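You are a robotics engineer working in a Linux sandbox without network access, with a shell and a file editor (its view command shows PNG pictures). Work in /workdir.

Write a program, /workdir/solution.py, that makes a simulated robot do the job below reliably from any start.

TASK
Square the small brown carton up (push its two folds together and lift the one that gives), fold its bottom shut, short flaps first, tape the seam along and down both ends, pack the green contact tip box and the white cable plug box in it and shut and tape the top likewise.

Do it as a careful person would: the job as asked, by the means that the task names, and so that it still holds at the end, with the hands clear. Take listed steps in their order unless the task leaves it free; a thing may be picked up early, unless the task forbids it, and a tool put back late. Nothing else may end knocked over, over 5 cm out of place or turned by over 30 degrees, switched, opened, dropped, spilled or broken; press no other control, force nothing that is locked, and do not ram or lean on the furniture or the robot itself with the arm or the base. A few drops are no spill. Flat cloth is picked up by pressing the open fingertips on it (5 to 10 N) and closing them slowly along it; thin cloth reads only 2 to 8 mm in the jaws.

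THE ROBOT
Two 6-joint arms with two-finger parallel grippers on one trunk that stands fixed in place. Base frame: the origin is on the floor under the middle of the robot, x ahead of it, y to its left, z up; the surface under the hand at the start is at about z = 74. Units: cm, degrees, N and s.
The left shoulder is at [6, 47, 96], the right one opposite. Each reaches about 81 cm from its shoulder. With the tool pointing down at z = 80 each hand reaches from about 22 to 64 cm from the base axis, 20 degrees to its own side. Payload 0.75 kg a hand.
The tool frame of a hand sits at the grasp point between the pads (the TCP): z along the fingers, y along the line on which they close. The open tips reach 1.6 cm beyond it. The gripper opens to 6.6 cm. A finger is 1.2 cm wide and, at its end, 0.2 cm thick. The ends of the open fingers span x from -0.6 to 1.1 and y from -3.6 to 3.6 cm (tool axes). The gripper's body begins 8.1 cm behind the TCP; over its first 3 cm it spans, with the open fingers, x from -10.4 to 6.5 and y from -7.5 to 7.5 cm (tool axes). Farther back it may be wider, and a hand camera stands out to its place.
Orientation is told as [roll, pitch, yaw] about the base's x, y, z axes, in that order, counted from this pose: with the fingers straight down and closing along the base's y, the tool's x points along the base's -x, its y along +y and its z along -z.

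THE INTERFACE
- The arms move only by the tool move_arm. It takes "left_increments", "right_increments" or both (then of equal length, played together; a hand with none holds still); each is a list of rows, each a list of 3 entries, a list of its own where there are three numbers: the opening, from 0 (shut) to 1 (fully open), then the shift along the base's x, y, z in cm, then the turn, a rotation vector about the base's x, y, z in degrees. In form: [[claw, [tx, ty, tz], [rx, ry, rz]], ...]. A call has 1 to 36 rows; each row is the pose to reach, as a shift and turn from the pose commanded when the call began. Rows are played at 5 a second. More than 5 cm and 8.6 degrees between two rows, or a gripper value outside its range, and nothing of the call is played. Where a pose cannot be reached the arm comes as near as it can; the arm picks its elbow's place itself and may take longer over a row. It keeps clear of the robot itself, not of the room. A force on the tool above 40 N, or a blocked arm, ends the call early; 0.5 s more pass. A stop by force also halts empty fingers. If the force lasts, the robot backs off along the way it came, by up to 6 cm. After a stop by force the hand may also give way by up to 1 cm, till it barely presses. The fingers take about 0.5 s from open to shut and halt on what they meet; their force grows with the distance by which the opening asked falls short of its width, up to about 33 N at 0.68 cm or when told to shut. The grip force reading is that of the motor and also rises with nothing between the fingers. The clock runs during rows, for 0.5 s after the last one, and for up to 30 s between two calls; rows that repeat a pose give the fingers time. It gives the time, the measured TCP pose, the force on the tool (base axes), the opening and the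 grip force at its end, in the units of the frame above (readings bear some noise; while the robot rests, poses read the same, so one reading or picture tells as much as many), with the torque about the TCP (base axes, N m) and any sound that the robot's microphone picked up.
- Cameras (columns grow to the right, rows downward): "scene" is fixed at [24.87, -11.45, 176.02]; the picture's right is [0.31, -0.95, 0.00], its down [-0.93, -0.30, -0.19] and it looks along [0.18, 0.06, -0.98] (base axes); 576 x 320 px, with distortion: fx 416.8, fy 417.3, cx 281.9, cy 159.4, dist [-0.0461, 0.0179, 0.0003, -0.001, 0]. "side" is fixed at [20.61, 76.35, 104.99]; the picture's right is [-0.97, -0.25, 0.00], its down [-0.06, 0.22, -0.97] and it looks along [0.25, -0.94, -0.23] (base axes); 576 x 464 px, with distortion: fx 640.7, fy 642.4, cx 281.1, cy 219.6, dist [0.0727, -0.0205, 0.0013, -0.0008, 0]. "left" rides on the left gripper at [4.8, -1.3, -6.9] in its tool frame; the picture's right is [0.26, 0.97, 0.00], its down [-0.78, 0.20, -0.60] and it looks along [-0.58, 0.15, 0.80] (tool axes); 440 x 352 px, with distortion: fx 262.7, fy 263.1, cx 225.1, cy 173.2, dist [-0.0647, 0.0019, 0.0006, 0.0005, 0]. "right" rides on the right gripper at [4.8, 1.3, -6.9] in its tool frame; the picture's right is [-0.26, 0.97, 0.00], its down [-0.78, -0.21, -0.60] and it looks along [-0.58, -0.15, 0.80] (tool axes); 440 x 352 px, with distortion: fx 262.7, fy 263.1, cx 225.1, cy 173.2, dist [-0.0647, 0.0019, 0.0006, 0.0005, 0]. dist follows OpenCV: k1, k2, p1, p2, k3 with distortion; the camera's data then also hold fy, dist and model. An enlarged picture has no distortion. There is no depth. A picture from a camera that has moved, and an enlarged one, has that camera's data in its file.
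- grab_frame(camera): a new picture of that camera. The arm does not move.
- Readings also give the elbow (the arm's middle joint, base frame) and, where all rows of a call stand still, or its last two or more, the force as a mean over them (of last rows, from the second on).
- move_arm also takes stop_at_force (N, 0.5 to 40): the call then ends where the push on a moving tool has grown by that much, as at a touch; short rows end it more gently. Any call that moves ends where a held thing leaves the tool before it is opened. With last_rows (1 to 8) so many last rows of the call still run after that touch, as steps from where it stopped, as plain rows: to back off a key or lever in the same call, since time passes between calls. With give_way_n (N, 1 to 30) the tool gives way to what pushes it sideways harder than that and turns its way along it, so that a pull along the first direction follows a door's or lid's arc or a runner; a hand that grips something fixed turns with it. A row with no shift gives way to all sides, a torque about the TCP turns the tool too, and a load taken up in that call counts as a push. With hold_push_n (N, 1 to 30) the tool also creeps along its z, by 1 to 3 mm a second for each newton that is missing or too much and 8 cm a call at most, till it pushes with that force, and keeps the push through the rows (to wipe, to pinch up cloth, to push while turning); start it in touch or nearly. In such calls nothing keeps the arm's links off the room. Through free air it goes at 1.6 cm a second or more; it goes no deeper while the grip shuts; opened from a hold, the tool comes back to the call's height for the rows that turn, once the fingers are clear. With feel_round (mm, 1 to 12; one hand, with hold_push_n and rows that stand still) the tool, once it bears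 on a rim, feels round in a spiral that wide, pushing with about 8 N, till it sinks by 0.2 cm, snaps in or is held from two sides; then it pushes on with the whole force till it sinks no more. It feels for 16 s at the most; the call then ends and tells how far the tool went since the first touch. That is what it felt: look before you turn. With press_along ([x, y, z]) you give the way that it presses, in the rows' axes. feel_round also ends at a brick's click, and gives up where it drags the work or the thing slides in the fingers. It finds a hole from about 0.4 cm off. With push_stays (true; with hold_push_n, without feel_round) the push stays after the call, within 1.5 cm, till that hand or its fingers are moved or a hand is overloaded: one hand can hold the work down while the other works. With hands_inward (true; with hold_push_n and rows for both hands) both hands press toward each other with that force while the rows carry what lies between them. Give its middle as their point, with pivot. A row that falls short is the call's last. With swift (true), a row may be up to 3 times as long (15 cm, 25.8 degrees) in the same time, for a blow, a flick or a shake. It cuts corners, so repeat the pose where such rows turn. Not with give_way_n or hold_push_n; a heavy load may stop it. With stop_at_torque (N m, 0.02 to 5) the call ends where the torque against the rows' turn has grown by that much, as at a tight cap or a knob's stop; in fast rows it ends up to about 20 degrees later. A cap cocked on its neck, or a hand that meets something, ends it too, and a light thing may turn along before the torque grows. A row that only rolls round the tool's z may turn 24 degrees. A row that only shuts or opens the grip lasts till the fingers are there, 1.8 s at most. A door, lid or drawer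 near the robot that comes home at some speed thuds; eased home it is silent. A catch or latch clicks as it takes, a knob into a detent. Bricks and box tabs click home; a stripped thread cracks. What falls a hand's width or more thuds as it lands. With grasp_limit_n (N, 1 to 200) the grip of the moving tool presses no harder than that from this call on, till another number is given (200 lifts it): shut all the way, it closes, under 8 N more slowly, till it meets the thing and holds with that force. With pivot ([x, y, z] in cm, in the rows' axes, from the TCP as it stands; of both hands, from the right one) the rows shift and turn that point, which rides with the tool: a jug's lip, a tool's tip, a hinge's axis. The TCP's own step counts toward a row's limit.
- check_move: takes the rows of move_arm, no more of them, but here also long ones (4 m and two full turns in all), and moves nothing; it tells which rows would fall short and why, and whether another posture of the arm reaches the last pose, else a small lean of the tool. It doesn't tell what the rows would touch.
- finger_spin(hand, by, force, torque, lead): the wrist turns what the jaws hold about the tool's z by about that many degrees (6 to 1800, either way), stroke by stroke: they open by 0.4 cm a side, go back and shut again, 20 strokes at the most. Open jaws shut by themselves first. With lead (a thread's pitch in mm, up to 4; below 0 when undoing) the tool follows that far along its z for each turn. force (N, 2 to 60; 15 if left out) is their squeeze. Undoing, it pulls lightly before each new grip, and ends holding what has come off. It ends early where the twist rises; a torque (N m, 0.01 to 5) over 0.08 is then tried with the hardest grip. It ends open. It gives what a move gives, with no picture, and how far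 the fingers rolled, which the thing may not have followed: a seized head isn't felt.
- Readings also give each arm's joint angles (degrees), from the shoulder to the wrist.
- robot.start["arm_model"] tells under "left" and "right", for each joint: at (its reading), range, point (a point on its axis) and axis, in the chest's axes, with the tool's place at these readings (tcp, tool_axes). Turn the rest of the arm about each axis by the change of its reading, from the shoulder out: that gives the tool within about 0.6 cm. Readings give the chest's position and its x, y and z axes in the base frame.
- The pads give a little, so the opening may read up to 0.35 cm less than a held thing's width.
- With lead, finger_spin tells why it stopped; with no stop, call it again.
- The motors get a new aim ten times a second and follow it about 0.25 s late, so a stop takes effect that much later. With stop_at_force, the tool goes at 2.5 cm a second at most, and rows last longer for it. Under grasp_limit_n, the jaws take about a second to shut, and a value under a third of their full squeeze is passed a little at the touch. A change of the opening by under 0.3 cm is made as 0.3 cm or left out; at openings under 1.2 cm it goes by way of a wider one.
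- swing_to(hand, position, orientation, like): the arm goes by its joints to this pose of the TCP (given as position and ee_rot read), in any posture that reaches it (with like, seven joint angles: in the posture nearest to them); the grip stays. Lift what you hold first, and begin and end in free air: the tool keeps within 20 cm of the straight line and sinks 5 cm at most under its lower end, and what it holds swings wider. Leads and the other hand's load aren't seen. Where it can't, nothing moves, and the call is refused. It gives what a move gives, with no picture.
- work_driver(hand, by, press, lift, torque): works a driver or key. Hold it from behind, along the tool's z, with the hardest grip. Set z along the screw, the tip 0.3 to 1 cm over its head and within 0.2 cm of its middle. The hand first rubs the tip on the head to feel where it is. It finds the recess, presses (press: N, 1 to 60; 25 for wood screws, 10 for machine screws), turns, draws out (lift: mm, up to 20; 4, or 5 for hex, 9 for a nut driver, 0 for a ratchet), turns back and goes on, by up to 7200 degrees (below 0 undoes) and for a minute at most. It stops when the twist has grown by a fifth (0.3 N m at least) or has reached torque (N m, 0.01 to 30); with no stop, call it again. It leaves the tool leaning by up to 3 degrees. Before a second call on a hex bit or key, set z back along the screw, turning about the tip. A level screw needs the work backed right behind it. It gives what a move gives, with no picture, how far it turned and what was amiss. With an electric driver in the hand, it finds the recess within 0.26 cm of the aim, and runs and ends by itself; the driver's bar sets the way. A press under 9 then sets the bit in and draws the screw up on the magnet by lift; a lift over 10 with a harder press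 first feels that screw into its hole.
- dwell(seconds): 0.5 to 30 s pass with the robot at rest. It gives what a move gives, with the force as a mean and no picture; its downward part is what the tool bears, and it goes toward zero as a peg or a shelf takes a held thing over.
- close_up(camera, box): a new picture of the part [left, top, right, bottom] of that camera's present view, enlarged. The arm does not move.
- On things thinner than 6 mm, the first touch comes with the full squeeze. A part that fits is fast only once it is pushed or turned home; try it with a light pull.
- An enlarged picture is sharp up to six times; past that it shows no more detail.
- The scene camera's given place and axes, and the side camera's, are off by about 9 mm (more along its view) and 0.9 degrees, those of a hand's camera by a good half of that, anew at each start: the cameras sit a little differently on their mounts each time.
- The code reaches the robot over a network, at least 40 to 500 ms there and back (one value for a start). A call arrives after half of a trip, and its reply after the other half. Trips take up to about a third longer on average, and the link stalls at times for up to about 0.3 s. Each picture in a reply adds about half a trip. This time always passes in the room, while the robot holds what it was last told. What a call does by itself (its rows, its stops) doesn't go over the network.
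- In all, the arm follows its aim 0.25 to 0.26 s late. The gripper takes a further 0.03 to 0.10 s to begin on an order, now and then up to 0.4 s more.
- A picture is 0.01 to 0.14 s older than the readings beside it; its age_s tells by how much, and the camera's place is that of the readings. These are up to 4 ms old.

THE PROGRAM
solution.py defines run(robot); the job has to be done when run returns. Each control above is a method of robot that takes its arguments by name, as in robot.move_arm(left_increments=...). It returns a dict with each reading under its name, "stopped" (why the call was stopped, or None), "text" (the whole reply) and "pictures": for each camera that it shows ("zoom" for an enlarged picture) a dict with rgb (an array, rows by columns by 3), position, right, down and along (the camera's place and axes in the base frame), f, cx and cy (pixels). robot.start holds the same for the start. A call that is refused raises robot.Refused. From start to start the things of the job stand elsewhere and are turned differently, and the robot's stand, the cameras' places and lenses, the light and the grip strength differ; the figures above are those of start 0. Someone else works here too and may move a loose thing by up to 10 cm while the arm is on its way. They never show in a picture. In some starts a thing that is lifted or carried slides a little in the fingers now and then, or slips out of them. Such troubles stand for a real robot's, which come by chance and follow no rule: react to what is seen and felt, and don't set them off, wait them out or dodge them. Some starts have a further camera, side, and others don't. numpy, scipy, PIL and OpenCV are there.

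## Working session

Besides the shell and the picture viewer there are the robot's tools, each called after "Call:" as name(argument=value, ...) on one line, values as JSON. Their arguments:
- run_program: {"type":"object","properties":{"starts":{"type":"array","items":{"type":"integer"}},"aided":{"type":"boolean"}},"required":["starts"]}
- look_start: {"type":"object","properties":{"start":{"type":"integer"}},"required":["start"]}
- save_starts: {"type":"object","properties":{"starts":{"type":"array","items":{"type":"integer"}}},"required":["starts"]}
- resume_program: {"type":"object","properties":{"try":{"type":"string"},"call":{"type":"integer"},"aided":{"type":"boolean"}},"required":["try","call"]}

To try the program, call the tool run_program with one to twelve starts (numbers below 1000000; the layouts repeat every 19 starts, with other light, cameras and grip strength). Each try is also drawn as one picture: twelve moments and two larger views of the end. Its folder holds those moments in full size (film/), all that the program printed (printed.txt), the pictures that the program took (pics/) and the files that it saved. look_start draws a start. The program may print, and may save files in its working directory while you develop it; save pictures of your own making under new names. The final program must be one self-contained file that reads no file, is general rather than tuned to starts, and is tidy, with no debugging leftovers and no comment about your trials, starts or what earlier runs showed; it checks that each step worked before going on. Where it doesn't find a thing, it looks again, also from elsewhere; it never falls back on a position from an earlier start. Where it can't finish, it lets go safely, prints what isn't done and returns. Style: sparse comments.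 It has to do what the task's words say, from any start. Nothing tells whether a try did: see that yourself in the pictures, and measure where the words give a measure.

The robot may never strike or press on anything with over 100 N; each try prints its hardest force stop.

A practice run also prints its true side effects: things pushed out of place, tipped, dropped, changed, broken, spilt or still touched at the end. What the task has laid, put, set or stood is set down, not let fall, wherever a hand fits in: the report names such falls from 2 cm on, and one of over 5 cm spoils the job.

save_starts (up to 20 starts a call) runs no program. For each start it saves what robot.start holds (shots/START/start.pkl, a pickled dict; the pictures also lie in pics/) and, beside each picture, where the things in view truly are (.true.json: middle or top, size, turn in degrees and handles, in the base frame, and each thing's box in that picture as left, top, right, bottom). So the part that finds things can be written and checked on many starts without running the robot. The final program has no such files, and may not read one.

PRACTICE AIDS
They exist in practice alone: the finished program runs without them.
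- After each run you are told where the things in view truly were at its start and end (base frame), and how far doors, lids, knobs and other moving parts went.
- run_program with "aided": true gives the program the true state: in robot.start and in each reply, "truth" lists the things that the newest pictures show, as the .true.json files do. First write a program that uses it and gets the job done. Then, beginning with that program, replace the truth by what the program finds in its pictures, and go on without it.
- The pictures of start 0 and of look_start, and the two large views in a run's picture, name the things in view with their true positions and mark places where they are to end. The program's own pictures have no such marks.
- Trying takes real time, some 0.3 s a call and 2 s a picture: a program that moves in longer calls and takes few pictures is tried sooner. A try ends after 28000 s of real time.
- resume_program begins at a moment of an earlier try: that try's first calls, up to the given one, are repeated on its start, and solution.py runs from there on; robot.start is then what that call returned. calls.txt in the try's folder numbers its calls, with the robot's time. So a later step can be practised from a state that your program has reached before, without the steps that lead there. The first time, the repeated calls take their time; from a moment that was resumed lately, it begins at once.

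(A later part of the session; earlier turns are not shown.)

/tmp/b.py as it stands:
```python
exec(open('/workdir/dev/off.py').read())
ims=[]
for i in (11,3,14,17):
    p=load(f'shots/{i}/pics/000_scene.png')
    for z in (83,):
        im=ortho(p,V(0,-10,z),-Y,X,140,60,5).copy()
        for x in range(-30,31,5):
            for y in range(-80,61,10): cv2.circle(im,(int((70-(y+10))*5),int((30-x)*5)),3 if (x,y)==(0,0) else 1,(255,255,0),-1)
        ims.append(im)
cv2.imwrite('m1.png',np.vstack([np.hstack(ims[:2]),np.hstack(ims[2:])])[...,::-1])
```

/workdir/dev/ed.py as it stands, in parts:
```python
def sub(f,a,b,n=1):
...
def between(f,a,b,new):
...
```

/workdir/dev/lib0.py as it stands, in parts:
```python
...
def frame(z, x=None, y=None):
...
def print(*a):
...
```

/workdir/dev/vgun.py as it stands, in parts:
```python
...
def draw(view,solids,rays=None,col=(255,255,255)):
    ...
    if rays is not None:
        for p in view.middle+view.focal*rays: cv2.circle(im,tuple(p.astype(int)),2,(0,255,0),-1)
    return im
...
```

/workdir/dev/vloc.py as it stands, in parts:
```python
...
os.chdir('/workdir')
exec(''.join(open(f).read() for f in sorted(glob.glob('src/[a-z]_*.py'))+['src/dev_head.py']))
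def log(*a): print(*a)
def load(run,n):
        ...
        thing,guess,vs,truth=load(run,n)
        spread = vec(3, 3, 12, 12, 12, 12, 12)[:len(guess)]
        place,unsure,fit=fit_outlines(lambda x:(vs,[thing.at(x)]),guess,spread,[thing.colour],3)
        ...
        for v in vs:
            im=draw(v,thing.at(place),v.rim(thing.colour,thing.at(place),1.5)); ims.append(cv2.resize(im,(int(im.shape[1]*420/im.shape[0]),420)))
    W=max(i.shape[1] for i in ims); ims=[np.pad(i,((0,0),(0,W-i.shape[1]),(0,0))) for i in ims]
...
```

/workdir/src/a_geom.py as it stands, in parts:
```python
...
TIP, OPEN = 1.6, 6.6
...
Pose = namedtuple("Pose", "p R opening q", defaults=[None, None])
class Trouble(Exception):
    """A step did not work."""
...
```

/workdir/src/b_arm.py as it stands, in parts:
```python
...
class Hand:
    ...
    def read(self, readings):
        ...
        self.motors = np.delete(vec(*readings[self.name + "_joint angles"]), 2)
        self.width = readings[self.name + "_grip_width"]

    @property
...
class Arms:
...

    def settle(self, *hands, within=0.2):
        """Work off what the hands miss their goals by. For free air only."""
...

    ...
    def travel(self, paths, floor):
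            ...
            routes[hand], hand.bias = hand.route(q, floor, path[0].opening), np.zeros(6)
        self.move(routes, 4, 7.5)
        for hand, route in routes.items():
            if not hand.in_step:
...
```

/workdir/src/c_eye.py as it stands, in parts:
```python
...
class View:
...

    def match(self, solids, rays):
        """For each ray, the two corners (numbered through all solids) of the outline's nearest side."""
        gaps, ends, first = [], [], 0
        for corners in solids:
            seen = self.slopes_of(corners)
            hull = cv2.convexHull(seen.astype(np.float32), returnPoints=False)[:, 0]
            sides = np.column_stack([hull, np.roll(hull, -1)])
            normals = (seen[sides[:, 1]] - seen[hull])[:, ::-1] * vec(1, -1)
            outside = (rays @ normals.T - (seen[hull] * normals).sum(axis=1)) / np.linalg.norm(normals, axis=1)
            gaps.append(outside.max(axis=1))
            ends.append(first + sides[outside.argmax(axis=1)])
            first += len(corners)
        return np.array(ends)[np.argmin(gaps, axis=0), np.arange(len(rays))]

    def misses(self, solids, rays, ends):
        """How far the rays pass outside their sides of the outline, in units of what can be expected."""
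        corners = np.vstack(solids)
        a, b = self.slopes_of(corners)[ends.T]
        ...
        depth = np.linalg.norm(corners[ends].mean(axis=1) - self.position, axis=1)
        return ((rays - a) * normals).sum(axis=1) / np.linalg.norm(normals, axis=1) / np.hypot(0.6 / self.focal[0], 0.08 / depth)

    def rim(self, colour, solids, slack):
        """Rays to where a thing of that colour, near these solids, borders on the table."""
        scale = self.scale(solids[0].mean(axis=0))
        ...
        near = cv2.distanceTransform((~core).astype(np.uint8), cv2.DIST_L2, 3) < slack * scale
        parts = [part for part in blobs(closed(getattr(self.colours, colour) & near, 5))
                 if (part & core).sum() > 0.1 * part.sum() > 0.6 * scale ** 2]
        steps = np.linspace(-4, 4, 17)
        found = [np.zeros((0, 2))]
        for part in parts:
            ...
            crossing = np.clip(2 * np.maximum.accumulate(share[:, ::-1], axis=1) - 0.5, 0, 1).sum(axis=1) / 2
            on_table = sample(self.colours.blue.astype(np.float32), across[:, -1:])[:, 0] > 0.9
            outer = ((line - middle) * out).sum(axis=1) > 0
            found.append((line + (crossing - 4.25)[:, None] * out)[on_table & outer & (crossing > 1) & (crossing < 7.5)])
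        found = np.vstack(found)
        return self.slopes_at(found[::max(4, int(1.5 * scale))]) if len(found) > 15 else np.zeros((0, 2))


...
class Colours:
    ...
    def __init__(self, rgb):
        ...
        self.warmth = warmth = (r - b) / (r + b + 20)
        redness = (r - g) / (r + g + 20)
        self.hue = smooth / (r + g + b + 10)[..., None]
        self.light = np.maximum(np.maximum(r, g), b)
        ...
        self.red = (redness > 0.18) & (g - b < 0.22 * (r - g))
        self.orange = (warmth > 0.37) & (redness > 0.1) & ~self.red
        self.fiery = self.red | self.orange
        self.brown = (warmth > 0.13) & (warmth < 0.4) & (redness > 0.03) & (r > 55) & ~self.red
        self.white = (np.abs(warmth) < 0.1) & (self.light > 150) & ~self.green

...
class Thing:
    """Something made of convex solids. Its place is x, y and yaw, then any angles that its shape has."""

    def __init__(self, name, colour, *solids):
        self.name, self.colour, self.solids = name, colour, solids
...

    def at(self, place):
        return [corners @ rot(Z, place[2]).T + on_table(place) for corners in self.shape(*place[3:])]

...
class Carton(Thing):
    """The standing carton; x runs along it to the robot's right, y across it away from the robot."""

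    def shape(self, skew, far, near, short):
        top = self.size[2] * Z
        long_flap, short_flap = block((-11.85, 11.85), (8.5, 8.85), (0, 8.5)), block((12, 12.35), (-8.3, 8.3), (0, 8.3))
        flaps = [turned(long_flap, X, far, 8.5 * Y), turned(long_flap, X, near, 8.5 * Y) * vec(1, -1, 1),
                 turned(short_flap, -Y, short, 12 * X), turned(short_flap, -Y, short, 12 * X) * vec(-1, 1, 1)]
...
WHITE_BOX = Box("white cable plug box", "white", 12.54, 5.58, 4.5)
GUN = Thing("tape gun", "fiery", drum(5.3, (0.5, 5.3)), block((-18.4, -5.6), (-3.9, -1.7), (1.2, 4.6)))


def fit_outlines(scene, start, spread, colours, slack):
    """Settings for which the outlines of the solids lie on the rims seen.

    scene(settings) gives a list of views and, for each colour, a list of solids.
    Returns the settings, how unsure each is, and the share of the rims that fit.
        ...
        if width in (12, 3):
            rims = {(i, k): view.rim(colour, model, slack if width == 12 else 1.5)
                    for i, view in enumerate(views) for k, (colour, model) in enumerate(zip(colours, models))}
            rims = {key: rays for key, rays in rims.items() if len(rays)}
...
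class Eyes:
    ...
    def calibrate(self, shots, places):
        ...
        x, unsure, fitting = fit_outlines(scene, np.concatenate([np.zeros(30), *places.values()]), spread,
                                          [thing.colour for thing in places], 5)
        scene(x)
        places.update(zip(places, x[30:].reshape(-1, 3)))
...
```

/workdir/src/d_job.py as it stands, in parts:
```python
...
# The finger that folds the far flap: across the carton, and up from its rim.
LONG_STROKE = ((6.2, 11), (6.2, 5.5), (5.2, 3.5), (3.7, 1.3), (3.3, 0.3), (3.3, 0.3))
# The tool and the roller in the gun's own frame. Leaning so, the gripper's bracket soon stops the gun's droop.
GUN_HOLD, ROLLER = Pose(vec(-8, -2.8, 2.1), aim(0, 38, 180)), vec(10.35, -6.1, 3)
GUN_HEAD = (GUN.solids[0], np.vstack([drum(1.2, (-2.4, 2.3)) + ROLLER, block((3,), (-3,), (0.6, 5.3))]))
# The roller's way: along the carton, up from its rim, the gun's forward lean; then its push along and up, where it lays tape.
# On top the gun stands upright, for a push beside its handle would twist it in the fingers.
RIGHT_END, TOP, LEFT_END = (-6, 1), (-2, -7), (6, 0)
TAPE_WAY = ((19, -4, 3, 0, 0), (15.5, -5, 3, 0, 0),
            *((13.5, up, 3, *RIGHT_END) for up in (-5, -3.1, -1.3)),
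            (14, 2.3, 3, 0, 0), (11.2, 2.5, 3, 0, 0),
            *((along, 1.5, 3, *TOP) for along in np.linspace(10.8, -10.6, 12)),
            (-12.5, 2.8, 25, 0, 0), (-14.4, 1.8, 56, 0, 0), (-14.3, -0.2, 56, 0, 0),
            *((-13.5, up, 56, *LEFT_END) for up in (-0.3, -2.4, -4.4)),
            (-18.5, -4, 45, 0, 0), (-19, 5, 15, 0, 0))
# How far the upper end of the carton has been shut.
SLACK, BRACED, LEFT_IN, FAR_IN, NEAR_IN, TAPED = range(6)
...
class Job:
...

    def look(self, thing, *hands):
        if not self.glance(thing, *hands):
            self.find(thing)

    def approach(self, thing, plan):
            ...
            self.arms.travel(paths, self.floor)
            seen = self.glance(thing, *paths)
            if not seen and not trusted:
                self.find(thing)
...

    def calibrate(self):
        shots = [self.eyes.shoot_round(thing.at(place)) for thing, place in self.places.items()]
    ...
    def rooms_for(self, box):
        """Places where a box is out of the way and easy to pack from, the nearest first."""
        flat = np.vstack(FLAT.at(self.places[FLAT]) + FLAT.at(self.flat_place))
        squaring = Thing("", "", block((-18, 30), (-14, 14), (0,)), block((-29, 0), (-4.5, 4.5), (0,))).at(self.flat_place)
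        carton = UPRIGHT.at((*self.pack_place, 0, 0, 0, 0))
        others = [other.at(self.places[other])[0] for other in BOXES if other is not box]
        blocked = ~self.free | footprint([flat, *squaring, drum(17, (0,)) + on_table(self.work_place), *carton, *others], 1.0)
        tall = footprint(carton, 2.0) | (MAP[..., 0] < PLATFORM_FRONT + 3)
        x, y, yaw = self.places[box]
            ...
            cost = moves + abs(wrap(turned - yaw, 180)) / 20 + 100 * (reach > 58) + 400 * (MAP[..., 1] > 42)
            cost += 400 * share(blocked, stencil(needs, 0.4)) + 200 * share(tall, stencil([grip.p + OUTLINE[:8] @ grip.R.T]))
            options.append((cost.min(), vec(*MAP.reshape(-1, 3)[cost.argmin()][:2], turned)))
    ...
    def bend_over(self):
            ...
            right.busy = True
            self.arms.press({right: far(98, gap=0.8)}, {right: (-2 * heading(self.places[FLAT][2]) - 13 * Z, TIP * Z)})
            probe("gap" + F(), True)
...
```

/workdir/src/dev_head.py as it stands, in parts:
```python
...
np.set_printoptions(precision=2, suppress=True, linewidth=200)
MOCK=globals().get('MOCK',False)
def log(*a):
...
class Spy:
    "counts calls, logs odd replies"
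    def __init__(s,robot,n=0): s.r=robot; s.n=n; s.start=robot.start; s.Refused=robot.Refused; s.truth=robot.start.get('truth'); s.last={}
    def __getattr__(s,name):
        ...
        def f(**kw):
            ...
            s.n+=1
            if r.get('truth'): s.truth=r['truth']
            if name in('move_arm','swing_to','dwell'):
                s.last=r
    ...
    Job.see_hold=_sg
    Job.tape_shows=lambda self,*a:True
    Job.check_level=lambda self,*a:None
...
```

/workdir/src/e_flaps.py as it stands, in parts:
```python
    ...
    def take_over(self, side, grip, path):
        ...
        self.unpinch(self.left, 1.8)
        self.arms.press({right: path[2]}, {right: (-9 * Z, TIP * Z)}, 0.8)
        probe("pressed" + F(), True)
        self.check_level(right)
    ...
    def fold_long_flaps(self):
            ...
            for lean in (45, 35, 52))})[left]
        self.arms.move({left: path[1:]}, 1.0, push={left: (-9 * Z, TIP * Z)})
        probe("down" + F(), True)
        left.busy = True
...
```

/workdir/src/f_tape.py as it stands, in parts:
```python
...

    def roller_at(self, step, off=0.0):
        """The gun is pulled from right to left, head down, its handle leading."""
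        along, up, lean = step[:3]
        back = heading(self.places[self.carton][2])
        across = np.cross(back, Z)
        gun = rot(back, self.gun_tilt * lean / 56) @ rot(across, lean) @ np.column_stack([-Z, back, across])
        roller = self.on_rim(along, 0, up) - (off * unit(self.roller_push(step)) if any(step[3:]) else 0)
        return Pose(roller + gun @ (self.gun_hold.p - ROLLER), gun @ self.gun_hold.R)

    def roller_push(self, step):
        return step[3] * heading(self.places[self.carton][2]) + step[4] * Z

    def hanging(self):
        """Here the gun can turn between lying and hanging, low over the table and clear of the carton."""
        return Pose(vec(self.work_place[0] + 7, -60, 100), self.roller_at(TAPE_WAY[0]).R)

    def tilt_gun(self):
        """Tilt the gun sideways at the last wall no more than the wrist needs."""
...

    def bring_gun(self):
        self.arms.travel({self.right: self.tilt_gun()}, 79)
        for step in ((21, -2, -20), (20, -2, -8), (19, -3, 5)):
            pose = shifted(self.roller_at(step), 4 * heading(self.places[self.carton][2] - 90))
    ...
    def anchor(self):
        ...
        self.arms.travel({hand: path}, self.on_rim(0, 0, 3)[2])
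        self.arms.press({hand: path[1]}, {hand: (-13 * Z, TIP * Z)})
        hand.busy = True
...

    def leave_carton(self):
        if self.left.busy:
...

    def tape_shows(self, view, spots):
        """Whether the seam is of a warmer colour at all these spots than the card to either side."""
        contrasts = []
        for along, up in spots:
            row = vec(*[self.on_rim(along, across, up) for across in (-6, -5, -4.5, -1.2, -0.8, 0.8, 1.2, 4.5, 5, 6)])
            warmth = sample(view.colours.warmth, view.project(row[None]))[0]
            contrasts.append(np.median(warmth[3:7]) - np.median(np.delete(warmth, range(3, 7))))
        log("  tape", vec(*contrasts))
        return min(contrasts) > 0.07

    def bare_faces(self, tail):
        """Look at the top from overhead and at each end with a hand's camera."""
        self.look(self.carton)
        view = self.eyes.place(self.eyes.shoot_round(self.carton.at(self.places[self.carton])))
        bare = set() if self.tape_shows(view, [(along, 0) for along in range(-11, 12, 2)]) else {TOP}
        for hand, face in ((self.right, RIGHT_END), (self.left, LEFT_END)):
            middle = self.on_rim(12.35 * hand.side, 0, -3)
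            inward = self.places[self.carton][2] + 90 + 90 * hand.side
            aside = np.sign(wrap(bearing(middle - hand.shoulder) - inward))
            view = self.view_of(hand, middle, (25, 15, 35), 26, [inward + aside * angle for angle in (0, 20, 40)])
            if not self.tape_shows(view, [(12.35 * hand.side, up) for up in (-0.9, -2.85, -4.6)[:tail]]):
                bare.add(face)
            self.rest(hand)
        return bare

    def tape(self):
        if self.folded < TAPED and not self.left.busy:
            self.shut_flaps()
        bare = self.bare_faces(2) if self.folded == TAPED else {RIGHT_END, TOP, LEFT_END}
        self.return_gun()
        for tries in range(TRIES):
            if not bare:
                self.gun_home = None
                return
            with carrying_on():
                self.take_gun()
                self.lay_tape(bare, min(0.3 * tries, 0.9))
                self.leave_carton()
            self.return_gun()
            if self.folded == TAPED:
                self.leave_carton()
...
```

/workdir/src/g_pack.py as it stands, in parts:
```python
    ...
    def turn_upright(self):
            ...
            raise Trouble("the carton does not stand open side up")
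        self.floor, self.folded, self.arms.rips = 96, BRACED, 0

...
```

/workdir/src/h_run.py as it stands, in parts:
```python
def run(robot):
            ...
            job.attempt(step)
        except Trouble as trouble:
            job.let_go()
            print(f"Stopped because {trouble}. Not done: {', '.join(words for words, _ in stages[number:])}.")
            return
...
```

View /workdir/m1.png

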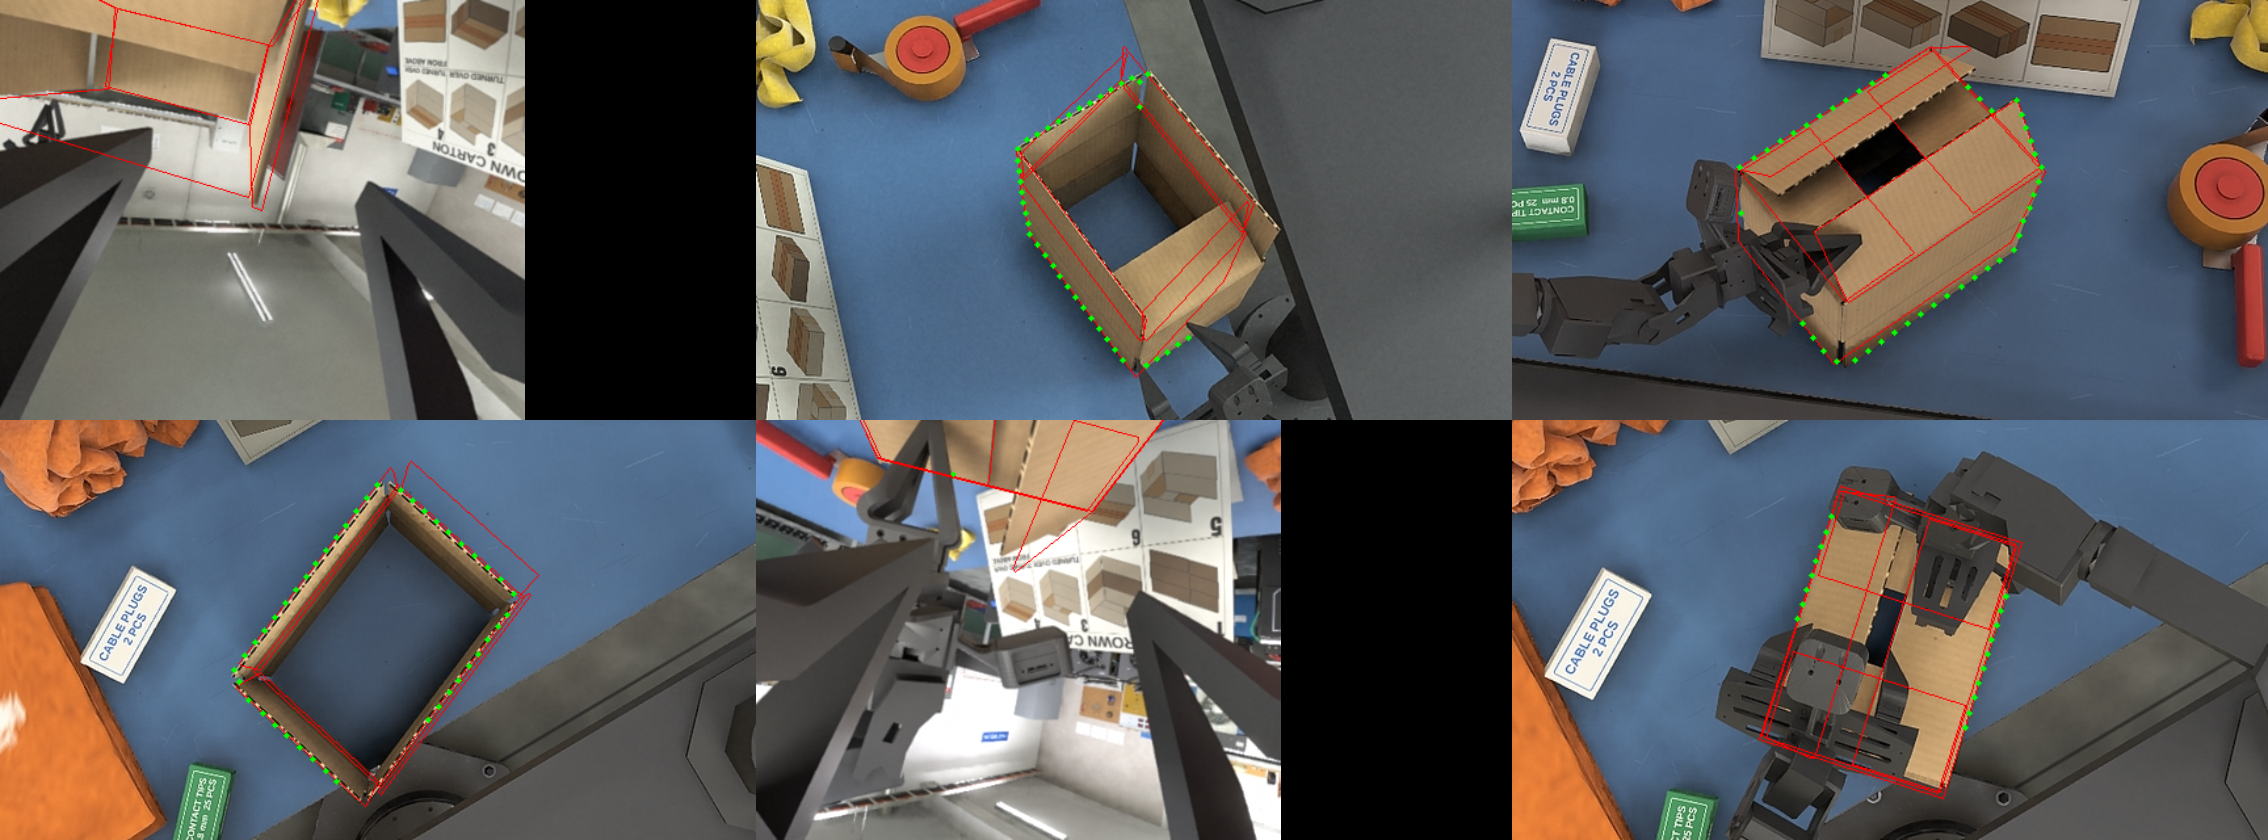

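```bash
cd /workdir && cat dev/ed.py && cp -r src /tmp/src096 && python3 - <<'EOF'
exec(open('dev/ed.py').read())
between('c_','    def match(self','    def misses(self','''    def match(self, solids, rays):
        """For each ray, the two corners (numbered through all solids) of the outline's nearest side that faces its way."""
        gaps, ends, first = [], [], 0
        for corners in solids:
            seen = self.slopes_of(corners)
            hull = cv2.convexHull(seen.astype(np.float32), returnPoints=False)[:, 0]
            sides = np.column_stack([hull, np.roll(hull, -1)])
            normals = (seen[sides[:, 1]] - seen[hull])[:, ::-1] * vec(1, -1)
            normals /= np.linalg.norm(normals, axis=1, keepdims=True)
            outside = rays[:, :2] @ normals.T - (seen[hull] * normals).sum(axis=1)
            facing = outside - (rays[:, 2:] @ normals.T < 0.1)
            gaps.append(np.where(outside.max(axis=1) < 0.002, facing.max(axis=1), outside.max(axis=1)))
            ends.append(first + sides[facing.argmax(axis=1)])
            first += len(corners)
        return np.array(ends)[np.argmin(gaps, axis=0), np.arange(len(rays))]

''')
sub('c_',"((rays - a) * normals)","((rays[:, :2] - a) * normals)")
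sub('c_','''        """Rays to where a thing of that colour, near these solids, borders on the table."""''','''        """Rays to where a thing of that colour, near these solids, borders on the table, each with its outward way."""''')
sub('c_',"found = [np.zeros((0, 2))]","found = [np.zeros((0, 4))]")
sub('c_',"""found.append((line + (crossing - 4.25)[:, None] * out)[on_table & outer & (crossing > 1) & (crossing < 7.5)])
        found = np.vstack(found)
        return self.slopes_at(found[::max(4, int(1.5 * scale))]) if len(found) > 15 else np.zeros((0, 2))""",
"""rays = np.hstack([self.slopes_at(line + (crossing - 4.25)[:, None] * out), out])
            found.append(rays[on_table & outer & (crossing > 1) & (crossing < 7.5)])
        found = np.vstack(found)
        return found[::max(4, int(1.5 * scale))] if len(found) > 15 else found[:0]""")
EOF
sed -i 's/view.focal\*rays:/view.focal*rays[:,:2]:/' dev/vloc.py dev/vgun.py
cat > /tmp/t3.py <<'EOF'
import sys
__name__='x'
exec(open('/workdir/dev/vloc.py').read())
_ci=Colours.__init__
MODE=0
def ci(self,rgb):
    _ci(self,rgb)
    if FLOOR and rgb.shape[:2]==(320,576): self.blue=self.blue|((self.warmth<0.09)&(self.light>FLOOR))
Colours.__init__=ci
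files=pickle.load(open('/tmp/t3.pkl','rb'))[0]
class Sway(Carton):
    def shape(self,skew,far,near,short,sway):
        S=Carton.shape(self,skew,far,near,short)
        if self.size[2]<15: return S
        b=S[0]; top=b.copy(); top[b[:,2]<1,2]=8.4; low=b.copy(); low[b[:,2]>1,2]=8.4; low[b[:,2]<1,1]+=sway
        return [top,low]+S[1:]
def one(a):
    global FLOOR
    out=[]
    for FLOOR,SW in eval(sys.argv[1]):
        thing,guess,vs,truth=load(*a); t=true_place(thing,truth)
        spread=vec(3,3,12,4,12,12,12)
        guess[3]=2
        guess[4:]=[min((0,40,90),key=lambda n:abs(n-g)) for g in guess[4:]]
        spread[4:]=np.where(guess[4:]==40,12,2.5)
        th=thing
        if SW: th=Sway('carton','brown',*thing.solids); guess=np.r_[guess,0]; spread=np.r_[spread,SW]
        p,u,f=fit_outlines(lambda x:(vs,[th.at(x)]),guess,spread,[thing.colour],3)
        T=things(truth); W=[T[n]['now'] if n!='backW' else 180-T[n]['now'] for n in ('leftW','rightW','backW') if n in T] or [np.nan]
        out.append([*(p[:2]-t[:2]),wrap(p[2]-t[2],180),abs(p[3])-abs(90-W[0]),u[:2].max(),u[2],f])
    return out
R=np.array(list(map(one,files))); pickle.dump((files,R),open('/tmp/t3b.pkl','wb'))
st=np.array([a[0] for a in files])
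for m in range(R.shape[1]):
    r=R[:,m].copy(); ok=(r[:,6]>.6)&(r[:,4]<.35)&(r[:,5]<1.5)
    for s in set(st): r[st==s,:2]-=np.median(r[st==s,:2],axis=0)
    e=np.hypot(r[:,0],r[:,1])
    print(eval(sys.argv[1])[m],'None',(~ok).sum(),'lowfit',(r[:,6]<=.6).sum(),'pos',np.percentile(e[ok],[50,90,97,100]),'yaw',np.percentile(abs(r[ok,2]),[50,90,99,100]),'skew',np.nanpercentile(abs(r[ok,3]),[50,90,99,100]),'fit',np.percentile(r[:,6],[5,25,50]))
    print('   ',[(files[i][0][4:],files[i][1],round(float(e[i]),1),round(float(r[i,3]))) for i in range(len(e)) if not ok[i] or e[i]>.9 or abs(r[i,3])>4])
EOF
time python3 /tmp/t3.py '[(0,0),(0,.5),(100,0),(100,.5),(1,0),(1,.5)]'
```

```text
def sub(f,a,b,n=1):
    f=f if '/' in f else [x for x in __import__('glob').glob('/workdir/src/*.py') if x.split('/')[-1].startswith(f)][0]
    s=open(f).read(); assert s.count(a)>=1,(f,a); open(f,'w').write(s.replace(a,b) if n==0 else s.replace(a,b,n))
def between(f,a,b,new):
    f=[x for x in __import__('glob').glob('/workdir/src/*.py') if x.split('/')[-1].startswith(f)][0]
    s=open(f).read(); i=s.index(a); j=s.index(b,i) if b else len(s); open(f,'w').write(s[:i]+new+s[j:])
(0, 0) None 0 lowfit 0 pos [0.14 0.41 0.55 2.53] yaw [0.42 0.88 1.43 3.23] skew [0.26 1.02 1.66 3.48] fit [0.84 0.95 0.98]
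    [('5', 239, 2.5, 0), ('11', 370, 0.9, 0), ('13', 291, 0.9, 1)]
(0, 0.5) None 0 lowfit 0 pos [0.13 0.43 0.57 2.56] yaw [0.41 0.8  1.06 1.21] skew [0.26 0.97 1.66 3.27] fit [0.91 0.96 0.98]
    [('5', 220, 1.0, 0), ('5', 239, 2.6, 0), ('13', 291, 0.9, 1)]
(100, 0) None 0 lowfit 0 pos [0.12 0.38 0.57 0.94] yaw [0.43 0.88 1.47 3.09] skew [0.25 0.98 1.64 3.53] fit [0.8  0.92 0.96]
    [('13', 291, 0.9, 1)]
(100, 0.5) None 0 lowfit 0 pos [0.12 0.36 0.57 0.95] yaw [0.39 0.8  1.12 1.36] skew [0.26 0.93 1.64 5.6 ] fit [0.85 0.93 0.96]
    [('0', 432, 0.7, 6), ('5', 220, 1.0, -1), ('13', 291, 0.9, 1)]
(1, 0) None 16 lowfit 16 pos [0.11 0.32 0.57 0.82] yaw [0.42 0.82 1.12 1.63] skew [0.29 1.01 1.78 5.82] fit [0.6  0.79 0.91]
    [('0', 432, 0.5, 1), ('0', 736, 0.4, 2), ('5', 266, 0.3, 1), ('5', 269, 0.2, 1), ('5', 298, 0.8, 6), ('5', 315, 0.4, 0), ('5', 342, 0.3, -1), ('5', 368, 0.3, -1), ('5', 396, 0.4, -1), ('5', 426, 0.4, -1), ('7', 312, 0.4, -1), ('7', 315, 0.2, -1), ('7', 711, 0.2, 0), ('11', 297, 0.5, 0), ('11', 370, 0.9, 1), ('13', 285, 2.5, 15), ('13', 291, 2.5, 16)]
(1, 0.5) None 8 lowfit 8 pos [0.11 0.33 0.54 0.98] yaw [0.41 0.79 1.15 1.26] skew [0.26 0.89 1.7  2.01] fit [0.7  0.81 0.91]
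    [('0', 432, 0.5, 2), ('0', 736, 0.4, 2), ('5', 220, 1.0, -1), ('5', 298, 0.9, 6), ('7', 312, 1.2, -1), ('7', 315, 1.2, -1), ('7', 711, 0.1, 0), ('13', 285, 2.5, 15), ('13', 291, 4.2, 0)]
real	2m55.196s
user	2m51.999s
sys	0m4.172s
```

```bash
cd /workdir && python3 - <<'EOF'
exec(open('dev/ed.py').read())
# --- eye
sub('c_','''    def rim(self, colour, solids, slack):
        """Rays to where a thing of that colour, near these solids, borders on the table, each with its outward way."""''','''    def rim(self, thing, solids, slack):
        """Rays to where a thing, near these solids, borders on its backdrop, each with its outward way."""''')
sub('c_',"blobs(closed(getattr(self.colours, colour) & near, 5))","blobs(closed(getattr(self.colours, thing.colour) & near, 5))")
sub('c_',"on_table = sample(self.colours.blue.astype(np.float32), across[:, -1:])[:, 0] > 0.9","clear = sample(getattr(self.colours, thing.backdrop).astype(np.float32), across[:, -1:])[:, 0] > 0.9")
sub('c_',"rays[on_table & outer","rays[clear & outer")
sub('c_',"        redness = (r - g) / (r + g + 20)\n","        self.redness = redness = (r - g) / (r + g + 20)\n")
sub('c_','''        self.orange = (warmth > 0.37) & (redness > 0.1) & ~self.red
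        self.fiery = self.red | self.orange
''','''        self.fiery = self.red | ((warmth > 0.37) & (redness > 0.1))
        self.warm = (warmth > 0.15) & (redness > 0.06)
        self.plain = self.blue | ((warmth < 0.09) & (self.light > 100))
''')
sub('c_','''    """Something made of convex solids. Its place is x, y and yaw, then any angles that its shape has."""
''','''    """Something made of convex solids. Its place is x, y and yaw, then any angles that its shape has."""
    backdrop, least_fit, tolerance = "blue", 0.7, 0.2
''')
sub('c_','''    def at(self, place):
        return [corners''','''    def expect(self, guess):
        """Where to begin a fit, and how far off that may be."""
        return guess, vec(3, 3, 12, 12)[:len(guess)]

    def at(self, place):
        return [corners''')
sub('c_','''    """The standing carton; x runs along it to the robot's right, y across it away from the robot."""
''','''    """The standing carton; x runs along it to the robot's right, y across it away from the robot."""
    backdrop, least_fit, tolerance = "plain", 0.6, 0.35

    def expect(self, guess):
        return vec(*guess[:3], 2, *guess[4:]), vec(3, 3, 12, 4, *np.where(guess[4:] % 90, 12, 2.5))
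''')
sub('c_',"def fit_outlines(scene, start, spread, colours, slack):","def fit_outlines(scene, start, spread, things, slack):")
sub('c_',"for each colour, a list of solids.","for each thing, a list of solids.")
sub('c_',"""view.rim(colour, model, slack if width == 12 else 1.5)
                    for i, view in enumerate(views) for k, (colour, model) in enumerate(zip(colours, models))}""","""view.rim(thing, model, slack if width == 12 else 1.5)
                    for i, view in enumerate(views) for k, (thing, model) in enumerate(zip(things, models))}""")
between('c_',"        spread = vec(3, 3, 12, 12, 12, 12, 12)","    def calibrate",'''        start, spread = thing.expect(guess)
        place, unsure, fitting = fit_outlines(lambda x: (views, [thing.at(x)]), start, spread, [thing], 3)
        good = fitting > thing.least_fit / (1 if self.calibrated else 2) and unsure[:2].max() < thing.tolerance and unsure[2] < 1.5
        return vec(*place[:4], *guess[4:]) if good and (np.abs(place - start) < 4 * spread).all() else None

''')
sub('c_',"""spread,
                                          [thing.colour for thing in places], 5)""","spread, list(places), 5)")
sub('c_','''(1.2, 4.6)))


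def fit''','''(1.2, 4.6)))
ROLLER = vec(10.35, -6.1, 3)
HANGING_GUN = Thing("tape gun", "warm", *GUN.solids, np.vstack([drum(1.2, (-2.4, 2.3)) + ROLLER, block((3,), (-3,), (0.6, 5.3))]))


def fit''')
# --- arm
sub('b_','''        self.width = readings[self.name + "_grip_width"]
''','''        self.width, self.force = readings[self.name + "_grip_width"], vec(*readings[self.name + "_ft_force"])
''')
sub('b_','''    def settle(self''','''    def bear_down(self, hand, pose, reading):
        """Press the fingertips down, harder by degrees, till the force reads so much."""
        for force in range(2, 14, 2):
            self.move({hand: [pose] * 2}, 0.8, push={hand: (-force * Z, TIP * Z)})
            if hand.force[2] > reading:
                return

    def settle(self''')
sub('b_',"        self.move(routes, 4, 7.5)\n","        if routes:\n            self.move(routes, 4, 7.5)\n")
# --- job
between('d_',"# The tool and the roller in","# The roller's way",'''# The tool in the gun's own frame. Leaning so, the gripper's bracket soon stops the gun's droop.
GUN_HOLD = Pose(vec(-8, -2.8, 2.1), aim(0, 38, 180))
''')
between('d_',"RIGHT_END, TOP, LEFT_END","# How far the upper",'''TAPE_WAY = ((19, -4, 3, 0, 0), (15.5, -5, 3, 0, 0),
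            *((13.5, up, 3, -6, 1) for up in (-5, -3.1, -1.3)),
            (14, 2.3, 3, 0, 0), (11.2, 2.5, 3, 0, 0),
            *((along, 1.5, 3, -2, -7) for along in range(11, -12, -2)),
            (-12.7, 2.8, 28, 0, 0), (-14.4, 1.8, 65, 0, 0), (-14.3, -0.2, 65, 0, 0),
            *((-13.5, up, 65, 6, 1.5) for up in (-0.3, -2.4, -4.4)),
            (-18.5, -3.5, 50, 0, 0), (-19, 5, 15, 0, 0))
''')
sub('d_','''    def look(self, thing, *hands):
        if not self.glance(thing, *hands):
            self.find(thing)
''','''    def is_held(self, thing):
        return thing is self.carton and any(hand.busy and not hand.holds for hand in (self.left, self.right))

    def look(self, thing, *hands):
        if not self.glance(thing, *hands) and not self.is_held(thing):
            self.find(thing)
''')
sub('d_','''            seen = self.glance(thing, *paths)
''','''            seen = self.glance(thing, *paths) or self.is_held(thing)
''')
sub('d_',"""        flat = np.vstack(FLAT.at(self.places[FLAT]) + FLAT.at(self.flat_place))
""","""        flat = FLAT.at(self.places[FLAT]) if self.carton is FLAT else []
        swept = np.vstack(flat + FLAT.at(self.flat_place))
""")
sub('d_',"""        blocked = ~self.free | footprint([flat, *squaring, drum(17, (0,)) + on_table(self.work_place), *carton, *others], 1.0)
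""","""        taken = ~self.free | footprint([*flat, *others], 1.0)
        needed = footprint([swept, *squaring, drum(17, (0,)) + on_table(self.work_place), *carton], 1.0)
""")
sub('d_',"""            cost += 400 * share(blocked, stencil(needs, 0.4)) + 200""","""            cost += 400 * share(3 * taken + needed, stencil(needs, 0.4)) + 200""")
sub('d_',"heading(self.places[FLAT][2]) - 13 * Z, TIP * Z)})","heading(self.places[FLAT][2]) - 11 * Z, TIP * Z)})")
# --- flaps
sub('e_',"        self.arms.press({right: path[2]}, {right: (-9 * Z, TIP * Z)}, 0.8)\n","        self.arms.bear_down(right, path[2], 19)\n")
sub('e_',"        self.arms.move({left: path[1:]}, 1.0, push={left: (-9 * Z, TIP * Z)})\n","        self.arms.move({left: path[1:]}, 1.0, push={left: (-2 * Z, TIP * Z)})\n        self.arms.bear_down(left, path[-1], 16)\n")
sub('e_',"(3.7, 1.3), (3.3, 0.3), (3.3, 0.3))","(3.7, 1.3), (3.3, 0.3))") if 0 else None
sub('d_',"(3.7, 1.3), (3.3, 0.3), (3.3, 0.3))","(3.7, 1.3), (3.3, 0.3))")
# --- tape
between('f_',"    def roller_at(","    def hanging",'''    def roller_at(self, step, off=0.0):
        """The gun is pulled from right to left, head down, its handle leading."""
        along, up, lean = step[:3]
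        back = heading(self.places[self.carton][2])
        across = np.cross(back, Z)
        tilt, lean = lean * self.gun_slant / 65
        gun = rot(back, tilt) @ rot(across, lean) @ np.column_stack([-Z, back, across])
        roller = self.on_rim(along, 0, up) - (off * unit(self.roller_push(step)) if any(step[3:]) else 0)
        return Pose(roller + gun @ (self.gun_hold.p - ROLLER), gun @ self.gun_hold.R)

    def roller_push(self, step):
        return step[3] * heading(self.places[self.carton][2]) + step[4] * Z

''')
between('f_',"    def tilt_gun(","    def bring_gun",'''    def slant_gun(self):
        """At the last wall, tilt the gun sideways or lean it less only as far as the arm needs."""
        for self.gun_slant in vec((0, 65), (4, 65), (0, 60), (8, 63), (4, 56), (8, 56), (12, 56)):
            path = [self.hanging(), *map(self.roller_at, TAPE_WAY)]
            if self.right.plan(path)[0] > 5:
                break
        log("  tilt", self.gun_slant, self.right.plan(path)[0])
        return path

    def see_hold(self):
        """Find from overhead how the gun has drooped and slid in the fingers."""
        def gun(x):
            return [tool.p + (corners - held(*x).p) @ held(*x).R @ tool.R.T for corners in HANGING_GUN.solids]

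        tool, usual = self.right.at, vec(9, 0, 0)
        view = self.eyes.place(self.eyes.shoot_round(gun(usual), 6))
        x, unsure, fitting = fit_outlines(lambda x: ([view], [gun(x)]), usual, vec(6, 1, 2), [HANGING_GUN], 3)
        log("  hold", x, unsure, fitting)
        pickle.dump(({'zoom': {k: v for k, v in view.__dict__.items() if k != 'colours'}}, tuple(tool), self.arms.robot.truth, self.places[self.carton]), open(f'gun_{self.arms.robot.n}.pkl', 'wb'))  # dev
        if fitting > 0.55 and unsure[0] < 1.2 and unsure[2] < 0.8 and abs(x[2]) < 2.5:
            self.gun_hold = held(*x)
            return True
        return False

''')
sub('f_',"self.tilt_gun()","self.slant_gun()",0)
sub('f_',"for step in ((21, -2, -20), (20, -2, -8), (19, -3, 5)):","for step in ((21, -2, -20), (20, -2, -8), (21, 2, -28), (19, -3, 5)):")
between('f_',"        self.arms.press({hand: path[1]}, {hand: (-13","    def leave_carton",'''        self.arms.bear_down(hand, path[1], 20)
        hand.busy = True
        probe("anchor" + F(), True)
        self.look(self.carton)

    def roll(self, steps):
        """Roll tape onto one face, following the card and pressing harder where no tape is heard to come."""
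        hand, roller, force = self.right, (ROLLER - self.gun_hold.p) @ self.gun_hold.R, self.roller_push(steps[0])
        inward = -Z if force[2] < -2 else heading(bearing(force))
        depth, lead = 0, np.zeros(3)
        for step in steps:
            pose, rips = self.roller_at(step), self.arms.rips
            for deeper in (0, 0.2, 0.4, 0.6):
                self.arms.move({hand: [shifted(pose, (depth + deeper) * inward + lead)] * 2}, 1.0, 4, {hand: (force, roller)})
                gshow((step[:2], round(depth + deeper, 1), lead.round(1)))
                miss = hand.at.p - pose.p + (hand.at.R - pose.R) @ roller
                depth = np.clip(miss @ inward, -0.8, 1.4)
                lead = np.clip(lead - 0.6 * (miss - (miss @ inward) * inward), -1, 1)
                if self.arms.rips > rips:
                    break

    def lay_tape(self):
        """Pass along the seam. The left hand makes way once the tape holds the flaps."""
        self.look(self.carton)
        if not self.left.busy:
            self.anchor()
        self.bring_gun()
        passed, rips = [], self.arms.rips
        try:
            for (left_half, *push), steps in groupby(TAPE_WAY, lambda step: (step[0] < 4, *step[3:])):
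                steps = list(steps)
                if left_half and self.folded < TAPED:
                    if self.arms.rips < rips + 4:
                        raise Trouble("no tape is heard to come off the roll")
                    self.folded = TAPED
                    self.anchor()
                passed += steps
                if any(push):
                    self.roll(steps)
                else:
                    self.arms.move({self.right: [*map(self.roller_at, steps)]}, 1.0, 4)
                    gshow(steps[-1][:2])
        except Trouble:
            here = min(range(len(passed)), key=lambda i: np.linalg.norm(self.roller_at(passed[i]).p - self.right.at.p))
            self.arms.move({self.right: [self.roller_at(step, 3) for step in passed[here::-1]]}, 1.5)
            raise

''')
between('f_',"    def tape_shows(",None,'''    def tape_shows(self, view, spots):
        """For each spot of the seam, whether it is of a deeper colour than the card to either side."""
        shows = []
        for along, up in spots:
            row = vec(*[self.on_rim(along, across, up) for across in (-1.2, -0.8, 0.8, 1.2, -5.5, -4.5, 4.5, 5.5)])
            seam, card = sample(view.colours.warmth + 2 * view.colours.redness, view.project(row[None])).reshape(2, 4)
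            shows.append(card.min() > 0.15 and np.median(seam) > np.median(card) + 0.1)
            self.contrasts.append((np.median(seam) - np.median(card)) * (card.min() > 0.15))  # dev
        log("  tape", vec(*self.contrasts)); self.contrasts = []  # dev
        return np.array(shows)

    def is_taped(self, tail):
        """Look at each end with a hand's camera, and at the top with all three, as the tape may glare in one."""
        self.contrasts = []  # dev
        self.look(self.carton)
        top = [(along, 0) for along in range(-10, 11, 2)]
        taped = self.tape_shows(self.eyes.place(self.eyes.shoot_round(self.carton.at(self.places[self.carton]))), top)
        for hand in (self.left, self.right):
            middle = self.on_rim(12.35 * hand.side, 0, -3)
            inward = self.places[self.carton][2] + 90 + 90 * hand.side
            aside = np.sign(wrap(bearing(middle - hand.shoulder) - inward))
            view = self.view_of(hand, middle, (25, 15, 35), 26, [inward + aside * angle for angle in (0, 20, 40)])
            self.rest(hand)
            if not self.tape_shows(view, [(12.35 * hand.side, up) for up in (-0.9, -2.85, -4.6)[:tail]]).all():
                return False
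            taped |= self.tape_shows(view, top)
        return taped.all()

    def tape(self):
        if self.folded < TAPED and not self.left.busy:
            self.shut_flaps()
        for passes in range(TRIES):
            self.return_gun()
            if self.folded == TAPED:
                self.leave_carton()
                if self.is_taped(3 if passes < 3 else 2):
                    self.gun_home = None
                    return
            else:
                self.check_level(self.left)
            with carrying_on():
                self.take_gun()
                self.lay_tape()
                self.leave_carton()
        raise Trouble("the seam is not taped all along")
''')
sub('g_',"self.floor, self.folded, self.arms.rips = 96, BRACED, 0","self.floor, self.folded = 96, BRACED")
sub('h_','''        except Trouble as trouble:
            job.let_go()
            print(f"Stopped because {trouble}.''','''        except Exception as trouble:
            job.let_go()
            print(f"Stopped: {trouble}.''')
sub('dev_head',"            s.n+=1\n            if r.get","            s.n+=1\n            if s.n>s.cap: raise RuntimeError('too many calls')\n            if r.get")
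sub('dev_head',"s.r=robot; s.n=n;","s.r=robot; s.n=n; s.cap=n+CAP;")
sub('dev_head',"MOCK=globals()","CAP=1250\nMOCK=globals()")
sub('dev_head',"Job.tape_shows=lambda self,*a:True","Job.tape_shows=lambda self,*a:np.array([True])")
EOF
grep -n "orange\|tilt_gun\|gun_tilt\|RIGHT_END\|GUN_HEAD" src/*.py; cat dev/mockall.sh; sed -i 's/\[thing.colour\],3)/[thing],3)/; s/v.rim(thing.colour,/v.rim(thing,/; s/spread = vec(3, 3, 12, 12, 12, 12, 12)\[:len(guess)\]/guess,spread=thing.expect(guess)/' dev/vloc.py; time dev/mockall.sh 0 3 11 13
```

```text
#!/bin/bash
# mockall.sh starts... : dry-run the whole job (two at a time), then build the whole job for real
cd /workdir; dev/b.py "survey mock_clear $(python3 -c "exec(open('dev/order.py').read());print(*ALL[2:])")"
printf '%s\n' "$@" | xargs -P2 -I{} sh -c 'MD=/tmp/mock{} python3 dev/mock.py {} 2>&1 | grep -v "^  [^!]\|^MARK\|^$\|^{" | cut -c1-160 | uniq | tail -5'
dev/b.py ...
== 3 rows 4390
== 0 rows 4537
== 11 rows 4531
== 13 rows 4530
real	0m40.778s
user	1m17.131s
sys	0m0.670s
```

```bash
cd /workdir && cat > /tmp/t4.py <<'EOF'
import sys
__name__='x'
exec(open('/workdir/dev/vloc.py').read())
files=pickle.load(open('/tmp/t3.pkl','rb'))[0]
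E=Eyes.__new__(Eyes); E.calibrated=True
R=[]
for a in files:
    thing,guess,vs,truth=load(*a); t=true_place(thing,truth)
    guess[4:]=[min((0,40,90),key=lambda n:abs(n-g)) for g in guess[4:]]
    p=_loc(E,thing,guess,vs)
    if p is None: print('None',a); p=np.r_[t,0]*np.nan
    R.append([*(p[:2]-t[:2]),wrap(p[2]-t[2],180),p[3]])
r=np.array(R); st=np.array([a[0] for a in files])
for s in set(st): r[st==s,:2]-=np.nanmedian(r[st==s,:2],axis=0)
e=np.hypot(r[:,0],r[:,1]); print(np.nanpercentile(e,[50,90,97,100]),np.nanpercentile(abs(r[:,2]),[50,90,99,100]),np.nanpercentile(abs(r[:,3]),[50,90,99,100]))
EOF
python3 /tmp/t4.py; dev/b.py ...
```

```text
None ('096/5', 230)
None ('096/5', 235)
None ('096/5', 241)
[0.12 0.38 0.57 0.94] [0.44 0.89 1.41 3.09] [1.38 2.86 5.16 5.63]
```

```bash
cd /workdir && sed -i 's/        guess,spread=thing.expect(guess)/        guess[4:]=[min((0,40,90),key=lambda n:abs(n-g)) for g in guess[4:]]; guess,spread=thing.expect(guess)/' dev/vloc.py; dev/vloc.py 096/5:230 096/5:235; grep -B3 -A12 "see 230 " runs/096_start5/log.txt | cut -c1-190
```

```text
096/5:230 [ 42.  -13.  -62.2   2.    0.    0.    0. ] [ 41.3 -13.2 -65.6   2.   -1.5   0.5  16.6] [0.03 0.06 0.15 0.32 0.26 0.77 0.46] 0.99 [ 41.64 -12.72 114.  ]
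096/5:235 [ 41.1 -12.8 -65.7   2.    0.    0.    0. ] [ 41.4 -13.3 -65.4   1.8  -1.4  -0.3  15.2] [0.04 0.09 0.17 0.4  0.31 0.79 0.68] 0.84 [ 41.64 -12.72 114.  ]
  see 220 carto 3 [ 41.8 -15.5 -67.2   1.   -1.5   0.   -3.8] [-0.5 -0.   0.8]
   224  F l[ 1. -1.  5.] r[ 5.  1. -2.] l[-0.1  -0.24  0.26] r[-0.14  0.09 -0.55] W88.1 c:[49.8, -11.2, 88.5] y113.0 t91 rightB:119
   226  F l[ 1.  1. -3.] r[ 5. -0. -1.] l[ 0.02 -0.14 -0.56] r[-0.13  0.09 -0.48] W87.8 c:[49.7, -9.5, 87.6] y114.0 t90 rightB:62
  see 230 carto 2 [ 41.1 -12.8 -65.7   3.8  -1.6   0.   -3.8] [-0.5 -0.1  0.3]
  see 235 carto 2 [ 41.3 -13.1 -65.6   2.6  -1.4   0.   -0.7] [-0.3 -0.4  0.4]
   238 pinched 0.24 l[-0.04 -0.1  -0.07] r[-0.48  0.01 -0.11] W87.5 c:[49.6, -9.6, 87.6] y114.0 t90 rightB:62
  see 239 carto 1 [ 41.1 -12.8 -65.4   2.2  -0.7   0.   -1.6] [-0.5 -0.   0.6]
  see 241 carto 1 [ 41.7 -14.8 -68.3   2.3  -0.7   0.   -3.6] [-0.5 -0.1  0.7]
   245  F l[-2.  2.  1.] r[ 1. -0. 11.] l[-0.22 -0.31 -0.07] r[-0.03  0.42  0.66] W87.5 c:[49.7, -12.5, 87.6] y108.0 t90 leftB:118 rightB:62
   247  F l[-2.  3.  1.] r[-9. -1. -2.] l[-0.19 -0.33  0.01] r[ 0.08 -0.17 -0.41] W87.7 c:[49.9, -12.5, 87.6] y110.0 t90 leftB:66 rightB:62
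   251 both F l[0. 0. 1.] r[0. 3. 7.] l[-0.16 -0.36 -0.03] r[-0.15  0.33  0.18] W90.9 c:[50.3, -12.4, 87.6] y112.0 t90 leftB:99 rightB:102
   253 twisted l[ 0.08 -0.16  0.99] r[-0.16  0.17 -0.07] W88.2 backB:-3 c:[50.9, -11.4, 87.6] y119.0 t90 frontB:43 leftB:99 rightB:104
   256 twisted l[ 0.17 -0.04  1.5 ] r[ 0.12 -0.31 -0.23] W88.5 c:[50.6, -11.6, 87.8] y116.0 t90 frontB:66 leftB:89 rightB:88
   259 taken F l[ 3. -3. 13.] r[ 5.  1. 20.] l[0.19 0.02 1.49] r[ 0.22 -0.28  0.17] W88.6 c:[50.6, -11.6, 87.8] y116.0 t90 frontB:66 leftB:89 rightB:88
   263 pressed F l[ 3. -4. -4.] r[ 7. -0. 30.] l[ 0.15  0.15 -0.65] r[ 0.19 -0.09 -0.22] W89.7 backT:-3 c:[50.8, -10.7, 87.6] y117.0 t90 frontB:90 frontT:4 leftB:90 rightB:90
  see 266 carto 2 [ 42.5 -15.1 -64.5  -1.5  90.    0.   90. ] [-0.5 -0.4 -1.5]
```

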